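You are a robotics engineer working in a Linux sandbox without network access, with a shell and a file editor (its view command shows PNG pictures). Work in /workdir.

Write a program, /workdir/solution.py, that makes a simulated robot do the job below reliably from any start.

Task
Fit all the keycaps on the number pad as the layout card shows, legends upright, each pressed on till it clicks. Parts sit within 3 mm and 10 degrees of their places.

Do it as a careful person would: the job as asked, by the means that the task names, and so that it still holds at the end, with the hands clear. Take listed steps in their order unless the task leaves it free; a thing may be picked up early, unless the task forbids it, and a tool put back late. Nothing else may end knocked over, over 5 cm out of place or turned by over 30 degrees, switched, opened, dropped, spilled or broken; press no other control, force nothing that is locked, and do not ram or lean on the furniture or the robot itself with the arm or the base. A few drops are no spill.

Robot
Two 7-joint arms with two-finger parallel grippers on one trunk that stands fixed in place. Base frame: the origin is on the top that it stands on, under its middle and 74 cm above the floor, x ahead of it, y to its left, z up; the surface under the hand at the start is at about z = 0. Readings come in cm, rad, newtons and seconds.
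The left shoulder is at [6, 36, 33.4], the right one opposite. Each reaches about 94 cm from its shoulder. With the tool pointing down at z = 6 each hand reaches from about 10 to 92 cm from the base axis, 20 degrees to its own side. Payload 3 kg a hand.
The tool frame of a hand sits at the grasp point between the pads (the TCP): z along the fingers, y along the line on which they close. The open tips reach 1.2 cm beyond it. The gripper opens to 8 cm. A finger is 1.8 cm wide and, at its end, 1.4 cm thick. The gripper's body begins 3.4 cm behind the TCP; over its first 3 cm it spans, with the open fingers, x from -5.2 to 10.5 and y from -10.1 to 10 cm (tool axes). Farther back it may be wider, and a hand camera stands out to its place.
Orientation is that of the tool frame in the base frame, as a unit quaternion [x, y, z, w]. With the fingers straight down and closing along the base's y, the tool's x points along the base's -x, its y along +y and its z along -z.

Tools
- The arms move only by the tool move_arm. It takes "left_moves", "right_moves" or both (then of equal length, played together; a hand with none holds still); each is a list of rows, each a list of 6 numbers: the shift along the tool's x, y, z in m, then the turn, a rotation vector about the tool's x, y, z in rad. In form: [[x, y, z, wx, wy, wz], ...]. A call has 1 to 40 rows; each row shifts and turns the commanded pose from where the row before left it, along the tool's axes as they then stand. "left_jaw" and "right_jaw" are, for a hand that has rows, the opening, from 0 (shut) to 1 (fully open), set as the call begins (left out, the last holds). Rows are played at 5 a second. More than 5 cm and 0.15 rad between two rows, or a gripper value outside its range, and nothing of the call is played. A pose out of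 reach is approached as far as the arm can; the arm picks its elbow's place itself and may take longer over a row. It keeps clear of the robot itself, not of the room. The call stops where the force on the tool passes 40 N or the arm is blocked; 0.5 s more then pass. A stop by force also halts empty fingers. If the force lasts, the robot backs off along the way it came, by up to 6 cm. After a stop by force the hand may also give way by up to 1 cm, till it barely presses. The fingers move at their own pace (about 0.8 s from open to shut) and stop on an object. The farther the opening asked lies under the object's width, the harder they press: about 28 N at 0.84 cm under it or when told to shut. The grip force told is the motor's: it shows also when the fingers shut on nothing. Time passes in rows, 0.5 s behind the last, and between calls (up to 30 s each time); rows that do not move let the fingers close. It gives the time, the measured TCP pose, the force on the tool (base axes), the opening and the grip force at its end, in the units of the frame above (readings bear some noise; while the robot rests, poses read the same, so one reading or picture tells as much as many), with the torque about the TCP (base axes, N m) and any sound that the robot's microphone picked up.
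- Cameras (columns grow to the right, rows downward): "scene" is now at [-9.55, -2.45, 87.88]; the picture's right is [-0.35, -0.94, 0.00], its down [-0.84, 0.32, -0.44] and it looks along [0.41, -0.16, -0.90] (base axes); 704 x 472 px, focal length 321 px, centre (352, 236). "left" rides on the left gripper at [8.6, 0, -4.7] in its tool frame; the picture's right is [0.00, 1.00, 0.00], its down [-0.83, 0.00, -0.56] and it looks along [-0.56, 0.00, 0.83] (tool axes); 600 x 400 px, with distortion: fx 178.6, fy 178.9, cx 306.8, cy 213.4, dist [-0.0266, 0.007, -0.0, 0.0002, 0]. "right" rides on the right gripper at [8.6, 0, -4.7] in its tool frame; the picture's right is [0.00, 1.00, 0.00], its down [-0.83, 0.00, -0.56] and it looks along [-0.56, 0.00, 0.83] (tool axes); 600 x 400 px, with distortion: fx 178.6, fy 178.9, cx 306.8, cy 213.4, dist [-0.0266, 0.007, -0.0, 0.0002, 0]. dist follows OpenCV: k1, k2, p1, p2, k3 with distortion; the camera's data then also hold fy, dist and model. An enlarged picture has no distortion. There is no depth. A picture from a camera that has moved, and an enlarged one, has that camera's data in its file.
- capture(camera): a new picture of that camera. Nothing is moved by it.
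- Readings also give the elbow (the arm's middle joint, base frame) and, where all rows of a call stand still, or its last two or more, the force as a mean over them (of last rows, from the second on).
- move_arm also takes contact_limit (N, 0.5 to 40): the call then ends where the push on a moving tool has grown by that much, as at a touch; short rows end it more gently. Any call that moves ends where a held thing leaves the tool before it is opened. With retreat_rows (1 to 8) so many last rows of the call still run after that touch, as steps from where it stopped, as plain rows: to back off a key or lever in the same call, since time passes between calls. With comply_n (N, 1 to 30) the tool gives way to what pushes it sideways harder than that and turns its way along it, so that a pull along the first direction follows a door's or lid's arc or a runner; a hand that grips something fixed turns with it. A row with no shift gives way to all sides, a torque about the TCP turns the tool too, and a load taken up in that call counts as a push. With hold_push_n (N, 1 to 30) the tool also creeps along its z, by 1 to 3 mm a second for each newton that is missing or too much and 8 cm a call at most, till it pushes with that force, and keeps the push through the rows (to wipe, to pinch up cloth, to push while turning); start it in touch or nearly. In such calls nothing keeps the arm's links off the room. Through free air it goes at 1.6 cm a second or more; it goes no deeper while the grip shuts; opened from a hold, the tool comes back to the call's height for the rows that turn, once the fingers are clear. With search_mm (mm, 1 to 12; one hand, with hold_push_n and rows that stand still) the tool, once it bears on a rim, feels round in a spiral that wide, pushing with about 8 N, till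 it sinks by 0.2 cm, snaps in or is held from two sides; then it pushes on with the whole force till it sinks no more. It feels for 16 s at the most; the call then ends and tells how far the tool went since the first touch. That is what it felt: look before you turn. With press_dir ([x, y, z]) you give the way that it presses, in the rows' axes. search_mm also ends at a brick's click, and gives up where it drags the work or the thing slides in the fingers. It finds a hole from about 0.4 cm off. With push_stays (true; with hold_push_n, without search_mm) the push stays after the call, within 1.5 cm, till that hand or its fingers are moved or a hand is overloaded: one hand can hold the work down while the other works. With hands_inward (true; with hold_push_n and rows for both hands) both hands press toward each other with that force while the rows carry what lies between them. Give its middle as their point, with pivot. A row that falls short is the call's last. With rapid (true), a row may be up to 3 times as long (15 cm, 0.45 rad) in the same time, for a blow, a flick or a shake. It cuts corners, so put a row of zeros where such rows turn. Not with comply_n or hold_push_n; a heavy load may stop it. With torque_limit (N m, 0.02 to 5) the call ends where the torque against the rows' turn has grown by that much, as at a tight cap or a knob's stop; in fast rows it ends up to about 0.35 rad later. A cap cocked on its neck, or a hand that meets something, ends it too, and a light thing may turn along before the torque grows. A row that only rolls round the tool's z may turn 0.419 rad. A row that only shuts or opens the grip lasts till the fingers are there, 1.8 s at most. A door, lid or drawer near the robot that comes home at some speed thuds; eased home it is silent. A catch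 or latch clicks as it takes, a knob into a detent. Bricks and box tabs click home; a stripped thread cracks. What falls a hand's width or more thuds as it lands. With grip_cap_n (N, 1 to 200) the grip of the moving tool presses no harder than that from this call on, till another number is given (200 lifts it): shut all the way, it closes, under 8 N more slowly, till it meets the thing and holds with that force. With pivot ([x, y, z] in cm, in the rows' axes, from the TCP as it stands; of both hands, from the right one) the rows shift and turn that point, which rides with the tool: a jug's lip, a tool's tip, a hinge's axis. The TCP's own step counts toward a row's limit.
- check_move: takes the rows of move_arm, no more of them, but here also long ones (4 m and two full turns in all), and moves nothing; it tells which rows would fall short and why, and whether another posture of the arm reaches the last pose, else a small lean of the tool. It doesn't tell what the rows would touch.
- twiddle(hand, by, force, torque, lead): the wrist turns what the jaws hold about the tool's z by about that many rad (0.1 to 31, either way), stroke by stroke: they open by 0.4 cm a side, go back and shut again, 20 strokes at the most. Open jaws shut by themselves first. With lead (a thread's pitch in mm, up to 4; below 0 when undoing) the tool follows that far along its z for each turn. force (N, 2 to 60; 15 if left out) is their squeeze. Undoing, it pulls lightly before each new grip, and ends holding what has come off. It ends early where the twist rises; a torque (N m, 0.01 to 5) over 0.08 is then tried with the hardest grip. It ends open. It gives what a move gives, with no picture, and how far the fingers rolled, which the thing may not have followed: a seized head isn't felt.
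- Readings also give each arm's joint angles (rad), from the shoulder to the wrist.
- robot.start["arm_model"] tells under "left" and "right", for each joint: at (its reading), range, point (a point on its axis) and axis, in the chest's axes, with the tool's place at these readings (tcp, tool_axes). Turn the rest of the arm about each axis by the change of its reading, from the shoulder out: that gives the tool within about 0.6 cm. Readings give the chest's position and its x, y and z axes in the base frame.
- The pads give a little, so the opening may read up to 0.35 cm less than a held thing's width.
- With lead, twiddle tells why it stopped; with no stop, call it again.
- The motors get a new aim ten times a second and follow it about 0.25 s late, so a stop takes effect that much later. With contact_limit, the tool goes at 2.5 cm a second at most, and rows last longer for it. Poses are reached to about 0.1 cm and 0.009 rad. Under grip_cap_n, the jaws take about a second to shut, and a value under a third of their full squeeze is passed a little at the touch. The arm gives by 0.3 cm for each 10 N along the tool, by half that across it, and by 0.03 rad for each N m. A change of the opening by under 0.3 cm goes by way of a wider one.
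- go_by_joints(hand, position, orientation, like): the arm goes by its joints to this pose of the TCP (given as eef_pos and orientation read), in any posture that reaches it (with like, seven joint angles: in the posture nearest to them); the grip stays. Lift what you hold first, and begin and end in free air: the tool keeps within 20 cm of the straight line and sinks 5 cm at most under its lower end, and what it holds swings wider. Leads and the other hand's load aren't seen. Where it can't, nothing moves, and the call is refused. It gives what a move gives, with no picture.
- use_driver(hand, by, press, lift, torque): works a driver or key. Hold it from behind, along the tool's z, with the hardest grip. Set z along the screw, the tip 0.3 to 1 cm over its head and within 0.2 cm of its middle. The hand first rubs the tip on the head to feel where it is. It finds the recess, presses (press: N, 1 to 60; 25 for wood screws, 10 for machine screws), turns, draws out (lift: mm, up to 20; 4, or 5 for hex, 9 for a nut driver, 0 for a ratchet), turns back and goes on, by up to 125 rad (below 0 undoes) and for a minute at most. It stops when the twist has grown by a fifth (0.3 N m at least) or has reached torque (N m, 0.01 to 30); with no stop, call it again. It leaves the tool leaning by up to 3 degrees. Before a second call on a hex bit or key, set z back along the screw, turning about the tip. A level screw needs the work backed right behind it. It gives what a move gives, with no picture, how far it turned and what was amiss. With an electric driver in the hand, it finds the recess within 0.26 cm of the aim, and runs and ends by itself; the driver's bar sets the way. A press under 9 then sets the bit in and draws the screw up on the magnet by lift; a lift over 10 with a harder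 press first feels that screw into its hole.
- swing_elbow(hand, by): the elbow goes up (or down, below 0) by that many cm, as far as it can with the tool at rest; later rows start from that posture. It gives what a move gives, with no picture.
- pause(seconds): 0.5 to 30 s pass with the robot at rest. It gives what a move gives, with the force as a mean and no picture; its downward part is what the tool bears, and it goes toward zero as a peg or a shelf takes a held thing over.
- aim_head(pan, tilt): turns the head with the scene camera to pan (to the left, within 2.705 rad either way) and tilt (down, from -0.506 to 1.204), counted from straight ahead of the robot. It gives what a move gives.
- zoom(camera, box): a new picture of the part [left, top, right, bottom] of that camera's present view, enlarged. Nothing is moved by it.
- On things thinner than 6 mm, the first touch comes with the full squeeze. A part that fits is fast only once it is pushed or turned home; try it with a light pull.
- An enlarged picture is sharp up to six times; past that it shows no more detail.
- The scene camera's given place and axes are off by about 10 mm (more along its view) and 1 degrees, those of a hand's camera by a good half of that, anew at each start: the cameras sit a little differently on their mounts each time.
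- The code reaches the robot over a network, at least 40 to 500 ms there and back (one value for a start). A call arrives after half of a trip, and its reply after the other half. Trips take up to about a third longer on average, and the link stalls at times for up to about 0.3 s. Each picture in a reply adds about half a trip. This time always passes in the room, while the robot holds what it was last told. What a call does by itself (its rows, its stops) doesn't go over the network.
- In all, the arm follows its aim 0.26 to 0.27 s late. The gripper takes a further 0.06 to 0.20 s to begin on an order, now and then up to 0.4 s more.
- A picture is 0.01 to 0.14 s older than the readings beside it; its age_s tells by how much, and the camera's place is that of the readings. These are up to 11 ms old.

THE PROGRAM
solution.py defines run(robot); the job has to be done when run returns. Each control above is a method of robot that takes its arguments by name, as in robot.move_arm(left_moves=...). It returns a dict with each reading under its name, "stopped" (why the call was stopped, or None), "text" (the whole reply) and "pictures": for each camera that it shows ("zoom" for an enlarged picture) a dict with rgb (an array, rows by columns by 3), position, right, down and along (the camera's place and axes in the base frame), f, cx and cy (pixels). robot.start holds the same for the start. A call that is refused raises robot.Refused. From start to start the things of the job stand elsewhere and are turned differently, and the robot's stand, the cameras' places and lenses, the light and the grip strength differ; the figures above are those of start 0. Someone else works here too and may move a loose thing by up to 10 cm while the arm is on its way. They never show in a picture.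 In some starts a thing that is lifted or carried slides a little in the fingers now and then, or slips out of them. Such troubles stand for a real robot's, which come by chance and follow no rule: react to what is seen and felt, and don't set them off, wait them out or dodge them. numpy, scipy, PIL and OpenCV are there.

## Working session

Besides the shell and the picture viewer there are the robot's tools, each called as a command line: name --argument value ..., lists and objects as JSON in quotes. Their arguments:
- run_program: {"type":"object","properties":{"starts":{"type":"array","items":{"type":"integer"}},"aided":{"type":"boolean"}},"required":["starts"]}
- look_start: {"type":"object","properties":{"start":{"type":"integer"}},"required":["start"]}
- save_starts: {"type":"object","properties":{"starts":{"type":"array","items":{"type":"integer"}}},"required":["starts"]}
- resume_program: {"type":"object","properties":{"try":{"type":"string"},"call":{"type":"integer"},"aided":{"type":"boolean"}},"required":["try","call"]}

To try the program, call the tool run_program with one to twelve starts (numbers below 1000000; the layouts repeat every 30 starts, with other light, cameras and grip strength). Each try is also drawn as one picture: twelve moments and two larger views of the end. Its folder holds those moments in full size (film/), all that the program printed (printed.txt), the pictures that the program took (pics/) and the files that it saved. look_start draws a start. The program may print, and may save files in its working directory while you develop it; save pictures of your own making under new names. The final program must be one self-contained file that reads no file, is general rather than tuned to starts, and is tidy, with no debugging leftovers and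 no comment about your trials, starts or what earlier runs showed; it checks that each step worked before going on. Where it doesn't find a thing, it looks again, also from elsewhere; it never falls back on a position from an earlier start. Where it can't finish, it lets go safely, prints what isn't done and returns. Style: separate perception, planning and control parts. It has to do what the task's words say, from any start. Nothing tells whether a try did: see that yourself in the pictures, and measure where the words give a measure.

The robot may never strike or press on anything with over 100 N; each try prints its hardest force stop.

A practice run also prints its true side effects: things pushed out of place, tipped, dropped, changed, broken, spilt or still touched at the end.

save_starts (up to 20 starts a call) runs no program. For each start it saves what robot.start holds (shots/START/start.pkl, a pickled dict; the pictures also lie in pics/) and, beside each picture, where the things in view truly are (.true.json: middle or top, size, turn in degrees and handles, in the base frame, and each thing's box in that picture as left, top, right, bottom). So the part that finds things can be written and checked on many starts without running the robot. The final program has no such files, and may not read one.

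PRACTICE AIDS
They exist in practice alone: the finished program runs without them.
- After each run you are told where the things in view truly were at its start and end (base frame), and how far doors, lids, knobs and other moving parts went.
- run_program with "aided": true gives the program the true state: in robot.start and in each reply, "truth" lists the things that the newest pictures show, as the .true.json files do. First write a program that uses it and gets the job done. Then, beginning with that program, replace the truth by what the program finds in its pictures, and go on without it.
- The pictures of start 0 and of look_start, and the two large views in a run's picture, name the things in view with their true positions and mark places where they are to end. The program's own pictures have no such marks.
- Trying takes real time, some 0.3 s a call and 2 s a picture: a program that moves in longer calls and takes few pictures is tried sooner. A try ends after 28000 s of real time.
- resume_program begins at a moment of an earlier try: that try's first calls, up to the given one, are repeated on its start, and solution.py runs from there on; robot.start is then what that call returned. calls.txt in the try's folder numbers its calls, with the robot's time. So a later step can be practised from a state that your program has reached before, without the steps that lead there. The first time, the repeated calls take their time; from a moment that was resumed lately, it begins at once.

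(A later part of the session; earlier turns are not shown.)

```bash
cd /workdir; cat src/p0.py src/p1.py
```

```text
"""Fit the keycaps on the number pad as the layout card shows.

Lengths are in cm and angles in degrees, in the robot's base frame, unless a name says otherwise.
"""
import re
from contextlib import suppress
from dataclasses import dataclass, replace
from itertools import product

import cv2
import numpy as np
from scipy.optimize import least_squares, linear_sum_assignment
from scipy.spatial.transform import Rotation

# ======================================================================================
# The parts
# ======================================================================================

KEY_PITCH = 1.905
# Each key's first column and row, width and height on the pad's grid of 4 by 5.
GRID = ([(c, r, 1, 1) for r in range(4) for c in range(3)]
        + [(3, 0, 1, 1), (3, 1, 1, 2), (3, 3, 1, 2), (0, 4, 2, 1), (2, 4, 1, 1)])
# Each key's middle in the pad's frame: x to the right, y toward the name.
KEY_XY = KEY_PITCH * np.array([(c + w / 2 - 2, 2.5 - r - h / 2) for c, r, w, h in GRID])
KEYS = range(len(GRID))
CAP_BASE, CAP_TOP, CAP_HEIGHT = 1.8, 1.33, 1.14
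TRAY_SIDE, TRAY_FLOOR = 18.0, 0.4


def spin(yaw):
    return Rotation.from_euler('z', yaw, degrees=True)


def wrap(angle, period=360):
    return (angle + period / 2) % period - period / 2


# ======================================================================================
# Perception
# ======================================================================================

class View:
    """A picture with its pinhole camera; `error` corrects the camera's stated mounting."""

    def __init__(self, picture, error=None):
        self.picture = picture
        self.rgb = np.asarray(picture['rgb'])[..., :3]
        self.centre = np.array([picture['cx'], picture['cy']], float)
        self.correct(np.zeros(7) if error is None else error)
        self.grey = cv2.GaussianBlur(self.rgb.mean(2).astype(np.float32), (0, 0), 0.7)
        self._tints = None

    def correct(self, error):
        """error: shift and turn (rad) in the camera's axes, then the focal length's share."""
        axes = np.array([self.picture[k] for k in ('right', 'down', 'along')], float).T
        self.position = np.array(self.picture['position']) + axes @ error[:3]
        self.axes = axes @ Rotation.from_rotvec(error[3:6]).as_matrix()
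        self.f = self.picture['f'] * (1 + error[6])
        return self

    def project(self, points):
        local = (np.asarray(points) - self.position) @ self.axes
        return local[..., :2] / np.maximum(local[..., 2:], 0.1) * self.f + self.centre

    def locate(self, pixels, z):
        """Where the pixels' rays meet the level z."""
        flat = (np.asarray(pixels, float) - self.centre) / self.f
        rays = np.concatenate([flat, np.ones_like(flat[..., :1])], -1) @ self.axes.T
        return self.position + rays * (z - self.position[2]) / np.minimum(rays[..., 2:], -0.02)

    def scale(self, point):
        """Pixels to the cm at a point."""
        return self.f / np.linalg.norm(point - self.position)

    def shows(self, points, border=2):
        pixels = self.project(points)
        return np.all((pixels > border) & (pixels < np.array(self.rgb.shape[1::-1]) - border), -1)

    def sample(self, image, points):
        pixels = self.project(points).astype(np.float32)
        return cv2.remap(image, pixels[..., 0], pixels[..., 1], cv2.INTER_LINEAR)

    @property
    def tints(self):
        """Redness, blueness and brightness as logarithms, against the work top's grey."""
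        if self._tints is None:
            log = np.log(cv2.GaussianBlur(self.rgb.astype(np.float32), (0, 0), 1.0) + 5)
            tints = np.dstack([log[..., 0] - log[..., 1], log[..., 2] - log[..., 1], log.mean(2)])
            rows, columns = np.mgrid[:tints.shape[0]:6, :tints.shape[1]:6]
            ground = self.locate(np.dstack([columns, rows]), 0)
            on_top = (abs(ground[..., 0] - 25) < 21) & (abs(ground[..., 1]) < 42)
            grey = tints[::6, ::6][on_top] if on_top.sum() > 200 else tints.reshape(-1, 3)
            self._tints = tints - np.median(grey, 0).astype(np.float32)
        return self._tints

    def colours(self):
        """Masks of the three colours that the caps come in."""
        red, blue = self.tints[..., 0], self.tints[..., 1]
        return {'teal': red < -0.25,
                'orange': (red > 0.35) & (blue < -0.15),
                'cream': (red - blue > 0.11) & (red < 0.25) & (red > -0.05) & (blue > -0.5)}


def blobs(mask, least=8):
    """The outlines of a mask's patches."""
    outlines = cv2.findContours(mask.astype(np.uint8), cv2.RETR_CCOMP, cv2.CHAIN_APPROX_NONE)
    if not outlines[0]:
        return []
    return [o[:, 0] for o, link in zip(outlines[0], outlines[1][0])
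            if link[3] < 0 and cv2.contourArea(o) >= least]


def middle(outline):
    moments = cv2.moments(cv2.convexHull(outline.astype(np.float32)))
    return np.array([moments['m10'], moments['m01']]) / max(moments['m00'], 1e-9)


def area(view, outline, z):
    """An outline's area in square cm, if it lies at the level z."""
    return cv2.contourArea(view.locate(cv2.convexHull(outline)[:, 0], z)[:, :2].astype(np.float32))


def opened(mask, size):
    return cv2.morphologyEx(mask.astype(np.uint8), cv2.MORPH_OPEN, np.ones((size, size), np.uint8))


def closed(mask, size):
    return cv2.morphologyEx(mask.astype(np.uint8), cv2.MORPH_CLOSE, np.ones((size, size), np.uint8))


# ---- the layout card -----------------------------------------------------------------

TILE_SCALE = 1.24  # a cm of a cap's top, measured on the card's tiles at the pad's own size
FACE_CELL, FACE_CELLS = 0.03, np.arange(-19, 20)
SHADING = np.linalg.qr(np.transpose([np.outer(FACE_CELLS ** i, FACE_CELLS ** j).ravel()
                                     for i in range(4) for j in range(4 - i)]))[0].astype(np.float32)
LEGIBLE = 0.72


@dataclass
class Legend:
    colour: str
    pattern: np.ndarray


def patterns(picture):
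    """Each piece of a picture that is as large as a cap's face, rid of shading, as a unit vector."""
    soft = cv2.GaussianBlur(picture - picture.mean(), (0, 0), 1.0)
    pieces = np.lib.stride_tricks.sliding_window_view(soft, [len(FACE_CELLS)] * 2).reshape(-1, len(SHADING))
    pieces = pieces - pieces @ SHADING @ SHADING.T
    return pieces / (np.linalg.norm(pieces, axis=1, keepdims=True) + 1)


def face_grid(key, margin):
    """Points on the printed part of a cap's top (a long cap's first square), as a picture."""
    reach = np.arange(FACE_CELLS[0] - margin, FACE_CELLS[-1] + margin + 1) * FACE_CELL
    x, y = np.meshgrid(reach, -reach)
    extra = cap_size(key)
    return np.dstack([x - extra[0] / 2, y + extra[1] / 2, np.full_like(x, CAP_HEIGHT)])


def find_chart(view):
    """The picture box round the card's chart of keys: the largest teal patch with orange."""
    colours = view.colours()
    best = None
    for outline in blobs(closed(colours['teal'] | colours['orange'], 5), 150):
        x, y, w, h = cv2.boundingRect(outline)
        teal, orange = (colours[c][y:y + h, x:x + w].sum() for c in ('teal', 'orange'))
        if 0.15 * teal < orange < 0.5 * teal and 0.8 < h / w < 1.7 and (best is None or teal > best[0]):
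            best = teal, (x - 0.1 * w, y - 0.1 * h, x + 1.1 * w, y + 1.1 * h)


def match_grid(seen):
    """The warp from the pad's frame to the tiles' middles, each key's tile, and the worst gap in pixels."""
    fits = []
    for roll in range(-36, 37, 12):
        guess = spin(roll).apply(np.insert(KEY_XY * [1, -1], 2, 0, 1))[:, :2]
        guess = (guess - guess.mean(0)) / guess.std(0) * seen.std(0) + seen.mean(0)
        for _ in range(4):
            order = linear_sum_assignment(np.linalg.norm(guess[:, None] - seen, axis=2) ** 2)[1]
            warp = cv2.findHomography(KEY_XY, seen[order])[0]
            guess = cv2.perspectiveTransform(KEY_XY[None], warp)[0]
        fits.append((warp, order, np.abs(guess - seen[order]).max()))
    return min(fits, key=lambda fit: fit[2])


def read_chart(view):
    """The look of every key, from a view that the chart fills; None if it can't be read."""
    box = find_chart(view)
    if box is None:
        return None
    light, colours = view.tints[..., 2], view.colours()
    dyed = colours['teal'] | colours['orange']
    colours['cream'] = (light > np.median(light[colours['teal']]) + 0.5) & ~dyed
    inside = light > cv2.medianBlur(light, 5) - 0.04
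    tiles = [(cv2.contourArea(cv2.convexHull(o)), middle(o), colour)
             for colour, mask in colours.items() for o in blobs(opened(mask & inside, 3), 300)]
    size = (box[2] - box[0]) * (box[3] - box[1]) / 36
    tiles = [t for t in tiles if 0.3 * size < t[0] < 2.8 * size
             and box[0] < t[1][0] < box[2] and box[1] < t[1][1] < box[3]]
    if len(tiles) < len(GRID):
        return None
    warp, order, gap = match_grid(np.array([t[1] for t in tiles]))
    if gap > 0.08 * np.sqrt(size):
        return None
    legends = []
    for key in KEYS:
        face = face_grid(key, 0)[..., :2]
        corner = cap_size(key) / 2 * [-1, 1]
        pixels = cv2.perspectiveTransform(KEY_XY[key] + corner + TILE_SCALE * (face - corner), warp)
        tile = cv2.remap(view.grey, pixels.astype(np.float32), None, cv2.INTER_LINEAR)
        legends.append(Legend(tiles[order[key]][2], patterns(tile)[0]))
    return legends


# ---- keycaps -------------------------------------------------------------------------

def cap_size(key):
    """A cap's extra length along its x and y, over that of a square one."""
    return KEY_PITCH * (np.array(GRID[key][2:]) - 1.0)


def rounded_square(side, extra, radius, z):
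    angles = np.radians([q + a for q in (0, 90, 180, 270) for a in (1, 30, 60, 89)])
    arc = np.c_[np.cos(angles), np.sin(angles)]
    return np.c_[np.sign(arc) * ((side + extra) / 2 - radius) + radius * arc, np.full(len(arc), z)]


def cap_shape(extra):
    """Points whose hull is a cap, about the middle of its base."""
    return np.vstack([rounded_square(CAP_BASE, extra, 0.11, 0), rounded_square(CAP_TOP, extra, 0.2, CAP_HEIGHT)])


def outside(pixels, corners):
    """How far the pixels lie outside the corners' hull."""
    hull = corners[cv2.convexHull(corners.astype(np.float32), returnPoints=False)[:, 0]]
    edges = np.roll(hull, -1, 0) - hull
    normals = np.c_[edges[:, 1], -edges[:, 0]] / (np.linalg.norm(edges, axis=1)[:, None] + 1e-9)
    return (pixels @ normals.T - (hull * normals).sum(1)).max(1)


def trace(view, outline):
    """A patch's outline anew, halfway between its own colour and that round it."""
    x, y, w, h = cv2.boundingRect(outline)
    pad = max(6, min(w, h) // 4)
    x0, y0 = max(x - pad, 0), max(y - pad, 0)
    tints = view.tints[y0:y + h + pad, x0:x + w + pad]
    patch = cv2.fillConvexPoly(np.zeros(tints.shape[:2], np.uint8), cv2.convexHull(outline - [x0, y0]), 1)
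    near = cv2.dilate(patch, np.ones((pad, pad), np.uint8))
    if near.all():
        return outline
    own, ground = np.median(tints[patch > 0], 0), np.median(tints[near == 0], 0)
    way = (own - ground)[:2]
    share = (tints[..., :2] - ground[:2]) @ way / (way @ way + 1e-6)
    core = cv2.erode(patch, np.ones((pad, pad), np.uint8))
    found = blobs(opened(((share > 0.5) & (near > 0) & (tints[..., 2] > own[2] - 0.9)) | (core > 0), 3))
    return max(found, key=cv2.contourArea) + [x0, y0] if found else outline


@dataclass
class Cap:
    """A cap's pose (the middle of its base, and its turn); if it stands upright, also its outline in a view."""
    key: int
    position: np.ndarray
    turn: Rotation
    sighting: tuple = None

    @property
    def yaw(self):
        """Taken from the more level one of its x and y."""
        x, y = self.turn.apply([[1, 0, 0], [0, 1, 0]])
        return np.degrees(np.arctan2(x[1], x[0]) if abs(x[2]) <= abs(y[2]) else np.arctan2(-y[0], y[1]))

    @property
    def middle(self):
        return self.place([0, 0, CAP_HEIGHT / 2])

    @property
    def points(self):
        return self.place(cap_shape(cap_size(self.key)))

    def place(self, points):
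        points = np.asarray(points, float)
        return self.turn.apply(points.reshape(-1, 3)).reshape(points.shape) + self.position


def read_legend(view, cap, legend, margin=4):
    """How well the cap's top bears the legend (up to 1), and where that puts the cap."""
    scores = patterns(view.sample(view.grey, cap.place(face_grid(cap.key, margin)))) @ legend.pattern
    row, column = divmod(scores.argmax(), 2 * margin + 1)
    return scores.max(), cap.place(np.array([column - margin, margin - row, 0]) * FACE_CELL)


def shows_cap(view, cap, legends):
    """Whether the view shows that very cap, just where it is thought to be."""
    score, position = read_legend(view, cap, legends[cap.key], margin=12)
    rival = max(read_legend(view, replace(cap, position=position), legend)[0] for legend in legends)
    return score > max(LEGIBLE, rival - 0.03) and np.linalg.norm(position - cap.position) < 0.17


def cap_outlines(view, colour):
    """Outlines of the patches of that colour that are as large as a cap."""
    scale = view.scale(view.locate(np.array(view.rgb.shape[1::-1]) / 2, 0.6))
    coloured = view.colours()[colour]
    mask = closed(opened(coloured, 2), max(3, int(0.3 * scale)))
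    for patch in blobs(mask):
        if cv2.contourArea(patch) < 14 * scale ** 2:
            cv2.fillPoly(mask, [patch], 1)
    outlines = []
    for patch in blobs(opened(mask, max(3, int(0.3 * scale))), 0.4 * scale ** 2):
        if 1.2 < area(view, patch, 0.6) < 14 and view.shows(view.locate(patch, 0.6), 3).all():
            if coloured[cv2.fillPoly(np.zeros_like(mask), [patch], 1) > 0].mean() > 0.6:
                outlines.append(trace(view, patch))
    return outlines


def fit_cap(cap):
    """The cap, shifted and turned on its level till it fills its outline; and the misfit in cm."""
    view, outline = cap.sighting
    outline, scale = outline[::max(1, len(outline) // 80)].astype(float), view.scale(cap.middle)
    shape = cap_shape(cap_size(cap.key))

    def moved(change):
        return replace(cap, position=cap.position + np.r_[change[:2], 0], turn=spin(change[2]) * cap.turn)

    def misfit(change):
        bleed = change[3]
        return np.r_[outside(outline, view.project(moved(change).place(shape))) / scale - bleed, 2 * bleed]

    fit = least_squares(misfit, np.zeros(4), loss='cauchy', f_scale=0.04, x_scale='jac', max_nfev=30, ftol=1e-4)
    return moved(fit.x), np.percentile(np.abs(fit.fun), 70)


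def fit_upright(view, outline, key):
    """An upright cap of that key's size in an outline; which way its legend faces is left open."""
    level = TRAY_FLOOR / 2
    centre, sides, angle = cv2.minAreaRect(view.locate(outline, level + 0.45)[:, :2].astype(np.float32))
    extra = cap_size(key)
    if (sides[0] > sides[1]) != (extra[0] > extra[1]):
        angle += 90
    return min((fit_cap(Cap(key, np.r_[centre, level], spin(angle + off), (view, outline)))
                for off in ((0,) if extra.any() else (0, 45))), key=lambda fit: fit[1])


def best_reading(view, cap, key, legends):
    """A fitted cap taken for that key: its score, and its pose with the legend's way up."""
    same = np.array_equal(cap_size(key), cap_size(cap.key))
    quarters = range(4) if not cap_size(key).any() else (0, 2) if same else (1, 3)
    trials = [replace(cap, key=key, turn=spin(cap.yaw + 90 * q)) for q in quarters]
    return max(((read_legend(view, trial, legends[key])[0], trial) for trial in trials), key=lambda r: r[0])


def find_caps(views, legends, keys):
    """The upright caps of those keys that the views show, by key."""
    spots = []
    for view in views:
        for colour in {legends[key].colour for key in keys}:
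            for outline in cap_outlines(view, colour):
                long = max(cv2.minAreaRect(view.locate(outline, 0.6)[:, :2].astype(np.float32))[1]) > 3.15
                alike = [k for k in KEYS if legends[k].colour == colour and cap_size(k).any() == long]
                cap, misfit = fit_upright(view, outline, alike[0]) if alike else (None, np.inf)
                if misfit < 0.12:
                    readings = {k: best_reading(view, cap, k, legends) for k in alike}
                    spots.append((max(score for score, _ in readings.values()), cap.position, readings))
    distinct = []
    for spot in sorted(spots, key=lambda spot: -spot[0]):
        if spot[0] > LEGIBLE and all(np.linalg.norm(spot[1] - other[1]) > 1.2 for other in distinct):
            distinct.append(spot)
    scores = np.array([[spot[2].get(k, [0])[0] for k in KEYS] for spot in distinct]).reshape(-1, len(KEYS))
    return {key: distinct[i][2][key][1] for i, key in zip(*linear_sum_assignment(-scores))
            if key in keys and scores[i, key] > max(LEGIBLE, distinct[i][0] - 0.04)}
```

```bash
cd /workdir; cat src/p1b.py src/p1c.py
```

```text
# ---- the number pad ------------------------------------------------------------------

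STEM_LEVEL = 2.3
SEATED_LEVEL, RESTING_LEVEL = 2.24, 2.4  # a cap's base: clicked home, and loose on its stem
SEATED_TOP = SEATED_LEVEL + CAP_HEIGHT
PRESSED_TOP = SEATED_TOP - 0.35  # at the end of the key's travel


@dataclass
class Frame:
    """The place and turn of something that lies flat."""
    x: float
    y: float
    yaw: float

    def place(self, local, z):
        local = np.asarray(local, float)
        return spin(self.yaw).apply(np.insert(local, 2, z, -1)) + [self.x, self.y, 0]


class Pad(Frame):
    def cap(self, key, level=SEATED_LEVEL):
        return Cap(key, self.place(KEY_XY[key], level), spin(self.yaw))

    @property
    def points(self):
        """The corners of the room that it takes up with its caps."""
        return np.vstack([self.place([[x, y] for x in (-4.5, 4.5) for y in (-5.4, 6.3)], z) for z in (0, SEATED_TOP)])


def stem_mask(view):
    return (view.tints[..., 0] > 0.4) & (view.tints[..., 1] > -0.22)


def find_pad(views, covers, region):
    """The pad's rough pose in an area (x0, x1, y0, y1); covers: the colours of the caps on it."""
    cell = 0.2
    xs, ys = np.arange(region[0] - 6, region[1] + 6, cell), np.arange(region[2] - 6, region[3] + 6, cell)
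    ground = np.dstack([*np.meshgrid(xs, ys, indexing='ij'), np.zeros((len(xs), len(ys)))])
    maps = {}
    for view in views:
        for colour, mask in dict(view.colours(), stem=stem_mask(view)).items():
            level = STEM_LEVEL if colour == 'stem' else SEATED_TOP
            seen = view.sample(mask.astype(np.float32), ground + [0, 0, level])
            maps[colour] = np.maximum(maps.get(colour, 0), seen)
    for colour in maps:
        maps[colour] = cv2.GaussianBlur(maps[colour], (0, 0), 1.2 if colour == 'stem' else 2.5)
    maps['stem'] = np.minimum(2.2 * maps['stem'], 1.2)
    edge = int(6 / cell)
    best = 0, None
    for yaw in range(-180, 180, 3):
        shifts = np.round(Pad(0, 0, yaw).place(KEY_XY, 0)[:, :2] / cell).astype(int) + edge
        score = sum(maps[covers.get(key, 'stem')][i:len(xs) - 2 * edge + i, j:len(ys) - 2 * edge + j]
                    for key, (i, j) in enumerate(shifts))
        i, j = np.unravel_index(score.argmax(), score.shape)
        if score[i, j] > best[0]:
            best = score[i, j], Pad(xs[i + edge], ys[j + edge], yaw)
    return best[1] if best[0] > 8 else None


def see_stems(view, pad, keys, reach=0.7):
    """The pixels of those keys' bare stems that lie near where the pad would have them."""
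    scale = view.scale(pad.place([0, 0], STEM_LEVEL))
    found = [o for o in blobs(closed(stem_mask(view), max(1, int(0.12 * scale))))
             if 0.1 < area(view, o, STEM_LEVEL) < 0.8]
    if not found:
        return {}
    pixels = np.array([middle(o) for o in found])
    places = view.locate(pixels, STEM_LEVEL)
    seen = {}
    for key in keys:
        gaps = np.linalg.norm(places - pad.place(KEY_XY[key], STEM_LEVEL), axis=1)
        if gaps.min() < reach:
            seen[key] = pixels[gaps.argmin()]
    return seen


def track_pad(view, pad, seated, legends, in_the_way):
    """The pad's exact pose from its stems and seated caps, with the keys seen; None if it has gone.

    in_the_way: points whose hull hides a part of the picture.
    """
    screen = view.project(in_the_way)

    def visible(key):
        point = pad.place(KEY_XY[key], SEATED_TOP if key in seated else STEM_LEVEL)
        ray, scale = view.position - point, view.scale(point)
        return (view.shows(point, 0.8 * scale) and outside(view.project(point[None]), screen)[0] > 0.4 * scale
                and np.hypot(*ray[:2]) < 0.9 * ray[2])

    expected = [key for key in KEYS if visible(key)]
    stems = see_stems(view, pad, [key for key in expected if key not in seated])
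    marks = {key: (view.locate(pixel, STEM_LEVEL), 1.0) for key, pixel in stems.items()}
    for key in set(expected) & set(seated):
        score, position = read_legend(view, pad.cap(key), legends[key], margin=16)
        if score > LEGIBLE:
            marks[key] = position, 0.3
    if not marks or len(marks) < 0.65 * len(expected):
        return None, []

    def misfit(change):
        trial = Pad(*(change + [pad.x, pad.y, pad.yaw]))
        gaps = [weight * (place - trial.place(KEY_XY[key], 0))[:2] for key, (place, weight) in marks.items()]
        return np.r_[np.ravel(gaps), 0.02 * change]

    change = least_squares(misfit, np.zeros(3), loss='soft_l1', f_scale=0.03).x
    return Pad(*(change + [pad.x, pad.y, pad.yaw])), list(marks)


def calibrate(sightings, pad):
    """A hand camera's mounting error and the pad's pose, from stems seen from several sides."""
    spread = np.array([1.0] * 3 + [0.02] * 3 + [0.0002])

    def misfit(numbers):
        trial = Pad(*(numbers[7:10] + [pad.x, pad.y, pad.yaw]))
        gaps = [view.correct(numbers[:7]).locate(list(stems.values()), STEM_LEVEL)
                - trial.place(KEY_XY[list(stems)], STEM_LEVEL) for view, stems in sightings]
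        return np.r_[np.vstack(gaps)[:, :2].ravel(), 0.02 * numbers[:7] / spread]

    fit = least_squares(misfit, np.zeros(10), loss='soft_l1', f_scale=0.03, x_scale='jac')
    return fit.x[:7], Pad(*(fit.x[7:] + [pad.x, pad.y, pad.yaw])), np.median(np.abs(misfit(fit.x)))


# ---- the rest of the work top --------------------------------------------------------

def rectangles(view, masks):
    """The pose and the sides of each large, oblong patch that one of the masks covers on the work top."""
    cell = 0.25
    xs, ys = np.arange(4, 58, cell), np.arange(-66, 66, cell)
    ground = np.dstack([*np.meshgrid(xs, ys), np.full((len(ys), len(xs)), 0.6)])
    for mask in masks:
        patches = opened(closed(view.sample(mask.astype(np.float32), ground) > 0.5, 3), 3)
        for outline in blobs(opened(cv2.fillPoly(patches, blobs(patches), 1), 13), 50 / cell ** 2):
            (x, y), sides, angle = cv2.minAreaRect((outline * cell + [xs[0], ys[0]]).astype(np.float32))
            if cv2.contourArea(outline) * cell ** 2 > 0.75 * np.prod(sides):
                yield Frame(x, y, angle), np.array(sides)


def find_flat_things(view, pad):
    """The dark square trays; and the boards with another job's parts on them, each with its sides."""
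    red, blue, light = np.moveaxis(view.tints, 2, 0)
    dark = [opened(light < -darkness, 3) for darkness in (0.45, 0.35, 0.6, 0.8, 0.25)]
    pale = [(red - blue > warmth) & (light > 0) | (abs(red - blue) > 0.2) for warmth in (0.035, 0.06)]
    found = [(abs(sides - TRAY_SIDE).max() <= 1.3, frame, sides) for frame, sides in rectangles(view, dark + pale)]
    trays, boards = [], []
    for is_tray, frame, sides in sorted(found, key=lambda patch: -np.inf if patch[0] else -patch[2].prod()):
        if all(np.hypot(frame.x - other.x, frame.y - other.y) > 8 for other in trays + [pad] + [b for b, _ in boards]):
            if is_tray:
                trays.append(frame)
            elif 20 < frame.x < 48 and sides.min() < TRAY_SIDE - 2 and sides.max() < 25:
                boards.append((frame, sides))
    return trays, boards


def find_tents(view):
    """The ends of the front foot of every folded card that stands behind the work."""
    tints = view.tints
    warmth = tints[..., 0] - tints[..., 1]
    paper = (warmth + 0.35 * tints[..., 2] > 0.11) | (abs(warmth) > 0.08)
    rows, columns = np.mgrid[:paper.shape[0], :paper.shape[1]]
    ground = view.locate(np.dstack([columns, rows]), 0)
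    behind = (abs(ground[..., 0] - 55) < 13) & (ground[..., 1] > -42) & (ground[..., 1] < 75)
    feet = []
    for outline in blobs(opened(closed(paper & behind, 4), 4), 500):
        hull = cv2.convexHull(view.locate(outline, 0)[:, :2].astype(np.float32))
        corners = cv2.approxPolyDP(hull, 1.0, True)[:, 0]
        edges = [(a, b) for a, b in zip(corners, np.roll(corners, -1, 0))
                 if abs(a[1] - b[1]) > max(10, 1.5 * abs(a[0] - b[0]))]
        if edges:
            foot = min(edges, key=lambda edge: edge[0][0] + edge[1][0])
            feet.append(np.array(sorted(foot, key=lambda end: end[1]), float))
    return feet


class SceneMap:
    """Turns places that the scene camera gives into true ones, learnt from the hands' cameras."""

    def __init__(self):
        self.seen, self.true = [], []
        self.terms = np.zeros((3, 2))

    @staticmethod
    def basis(points):
        return np.insert((np.asarray(points)[..., :2] - [28, 0]) / 100, 2, 1, -1)

    def __call__(self, points):
        return np.asarray(points)[..., :2] + self.basis(points) @ self.terms

    def learn(self, seen, true):
        self.seen.append(seen[:2])
        self.true.append(true[:2])
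        basis = self.basis(self.seen)
        self.terms = np.linalg.solve(basis.T @ basis + 0.006 * np.eye(3),
                                     basis.T @ (np.array(self.true) - self.seen))

# ---- caps that have tumbled ----------------------------------------------------------

# A cap's edges by their corners (four of the base, four of the top) and the faces that meet there.
EDGES = np.array([edge for i, j in ((0, 1), (1, 2), (2, 3), (3, 0))
                  for edge in ((i, j, i, 4), (i + 4, j + 4, i, 5), (j, j + 4, i, j))])
FACE_NORMALS = np.array([[0, -1, 0.2], [1, 0, 0.2], [0, 1, 0.2], [-1, 0, 0.2], [0, 0, -1], [0, 0, 1]], np.float32)
BEARINGS = 12
STRAY_MISFIT = 0.6


def cap_corners(key):
    """A cap's corners, about its middle."""
    signs = np.array([[-1, -1], [1, -1], [1, 1], [-1, 1]])
    return np.vstack([np.c_[signs * (side + cap_size(key)) / 2, np.full(4, z * CAP_HEIGHT)]
                      for side, z in ((CAP_BASE - 0.04, -0.5), (CAP_TOP, 0.5))]).astype(np.float32)


class Clues:
    """For every pixel of a view, how far (in cm) it is to a colour and to an edge of each bearing."""

    def __init__(self, view, colour, point):
        self.view, scale = view, view.scale(point)
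        mask = closed(opened(view.colours()[colour], 3), int(0.3 * scale))
        self.to_colour = cv2.distanceTransform(1 - mask, cv2.DIST_L2, 3) / scale
        tints = cv2.GaussianBlur(view.tints * np.float32([1, 1, 2]), (0, 0), 0.025 * scale)
        dx, dy = (cv2.Sobel(tints, cv2.CV_32F, *order) for order in ((1, 0), (0, 1)))
        strongest = (dx ** 2 + dy ** 2).argmax(2)[..., None]
        dx, dy = (np.take_along_axis(d, strongest, 2)[..., 0] for d in (dx, dy))
        grain = np.median(np.hypot(dx, dy))
        edges = cv2.Canny(*(np.int16(np.clip(100 * d / grain, -2e4, 2e4)) for d in (dx, dy)), 200, 350, L2gradient=True)
        bearing = np.degrees(np.arctan2(dy, dx)) + 90
        self.to_edge = np.array([cv2.distanceTransform(
            np.uint8((edges == 0) | (abs(wrap(bearing - 180 * b / BEARINGS, 180)) > 17)), cv2.DIST_L2, 3)
            for b in range(BEARINGS)]) / np.float32(scale)

    def index(self, pixels):
        pixels = np.clip(pixels + 0.5, 0, np.array(self.to_colour.shape[::-1]) - 1).astype(int)
        return pixels[..., 1], pixels[..., 0]

    def misfit(self, corners, middles, turns, slack):
        """For many poses of a cap at once: from 0, where its edges and colour are all there, up to 2."""
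        pixels = self.view.project(middles[:, None] + corners @ turns.transpose(0, 2, 1)).astype(np.float32)
        facing = ((self.view.position - middles)[:, None] @ turns)[:, 0] @ FACE_NORMALS.T > 0.8
        starts, spans = pixels[:, EDGES[:, 0]], pixels[:, EDGES[:, 1]] - pixels[:, EDGES[:, 0]]
        weights = (facing[:, EDGES[:, 2]] | facing[:, EDGES[:, 3]]) * np.hypot(spans[..., 0], spans[..., 1])
        bearings = np.round(np.arctan2(spans[..., 1], spans[..., 0]) * BEARINGS / np.pi).astype(int) % BEARINGS
        gaps = sum(np.minimum(self.to_edge[(bearings, *self.index(starts + share * spans))], slack)
                   for share in (0.2, 0.5, 0.8)) / 3
        inner = 0.85 * pixels + 0.15 * pixels.mean(1, keepdims=True)
        off_colour = np.minimum(self.to_colour[self.index(inner)], slack).mean(1)
        return ((gaps * weights).sum(1) / weights.sum(1) + off_colour) / slack


def odd_spots(view, colours, known):
    """Where the view shows one of the colours on something that is not known (as a set of points)."""
    masks = view.colours()
    mask = opened(np.any([masks[colour] for colour in colours], 0), 2)
    for points in known:
        hull = cv2.convexHull(view.project(points).astype(np.int32))
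        cv2.fillConvexPoly(mask, hull, 0)
        cv2.polylines(mask, [hull], True, 0, 1 + int(0.8 * view.scale(points.mean(0))))
    return [view.locate(middle(outline), 0.7) for outline in blobs(opened(closed(mask, 3), 3))
            if 0.7 < area(view, outline, 0.7) < 14]


def uncovered(view, pad, seated, legends):
    """The legends and bare stems that a view shows on the pad, each with the room round it that must be empty."""
    marks = [(view.locate(pixel, STEM_LEVEL), 0.5) for pixel in see_stems(view, pad, set(KEYS) - seated).values()]
    for key in seated:
        cap = pad.cap(key)
        score, position = read_legend(view, cap, legends[key], margin=10)
        if score > 0.82:
            marks.append((replace(cap, position=position).place(face_grid(key, 0).mean((0, 1))), 0.9))
    return marks


def hides(view, marks, points):
    """For each point, whether a cap there would hide one of the marks from the view."""
    hidden, pixels = np.zeros(len(points), bool), view.project(points)
    for mark, room in marks:
        near = np.linalg.norm(pixels - view.project(mark), axis=1) < room * view.scale(mark)
        hidden |= near & (points[:, 2] > mark[2])
    return hidden


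def find_stray(views, key, colour, places, free):
    """A cap of that key's size and colour, lying in any way with its middle near one of the places.

    Gives the cap and its misfit; the search narrows a crowd of random poses down to the best one.
    free: tells for points whether a cap's middle could be there.
    """
    clues, corners = [Clues(view, colour, places.mean(0)) for view in views], cap_corners(key)
    rim = 0.35 * np.vstack([np.eye(3), -np.eye(3)])
    coloured = sum(clue.to_colour[clue.index(clue.view.project(places[:, None] + rim))].max(1) < 0.1 for clue in clues)
    places = places[(coloured >= len(clues) - 1) & free(places + [0, 0, 0.1])]
    if not len(places):
        return None, np.inf

    def misfits(middles, turns, slack):
        parts = [slice(first, first + 5000) for first in range(0, len(middles), 5000)]
        return np.concatenate([np.mean([clue.misfit(corners, middles[part], turns[part], slack) for clue in clues], 0)
                               + ~free(middles[part]) for part in parts])

    random = np.random.default_rng(0)
    count = int(np.clip(60 * len(places), 30000, 250000))
    middles = places[random.integers(len(places), size=count)] + random.uniform(-0.1, 0.1, (count, 3))
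    turns = Rotation.from_quat(random.normal(size=(count, 4))).as_matrix()
    for crowd, slack, rounds in ((4000, 0.35, 12), (1000, 0.22, 25), (200, 0.14, 40), (40, 0.1, 80)):
        scores = misfits(middles, turns, slack)
        best = np.argsort(scores)[:crowd]
        middles, turns, scores = middles[best], turns[best], scores[best]
        for _ in range(rounds):
            stride = slack * random.uniform(0.05, 0.6, (len(best), 1))
            shifted = middles + stride * random.normal(size=middles.shape)
            turned = Rotation.from_rotvec(1.3 * stride * random.normal(size=middles.shape)).as_matrix() @ turns
            trial = misfits(shifted, turned, slack)
            better = trial < scores
            middles[better], turns[better], scores[better] = shifted[better], turned[better], trial[better]
    turn = Rotation.from_matrix(turns[scores.argmin()])
    return Cap(key, middles[scores.argmin()] - turn.apply([0, 0, CAP_HEIGHT / 2]), turn), scores.min()
```

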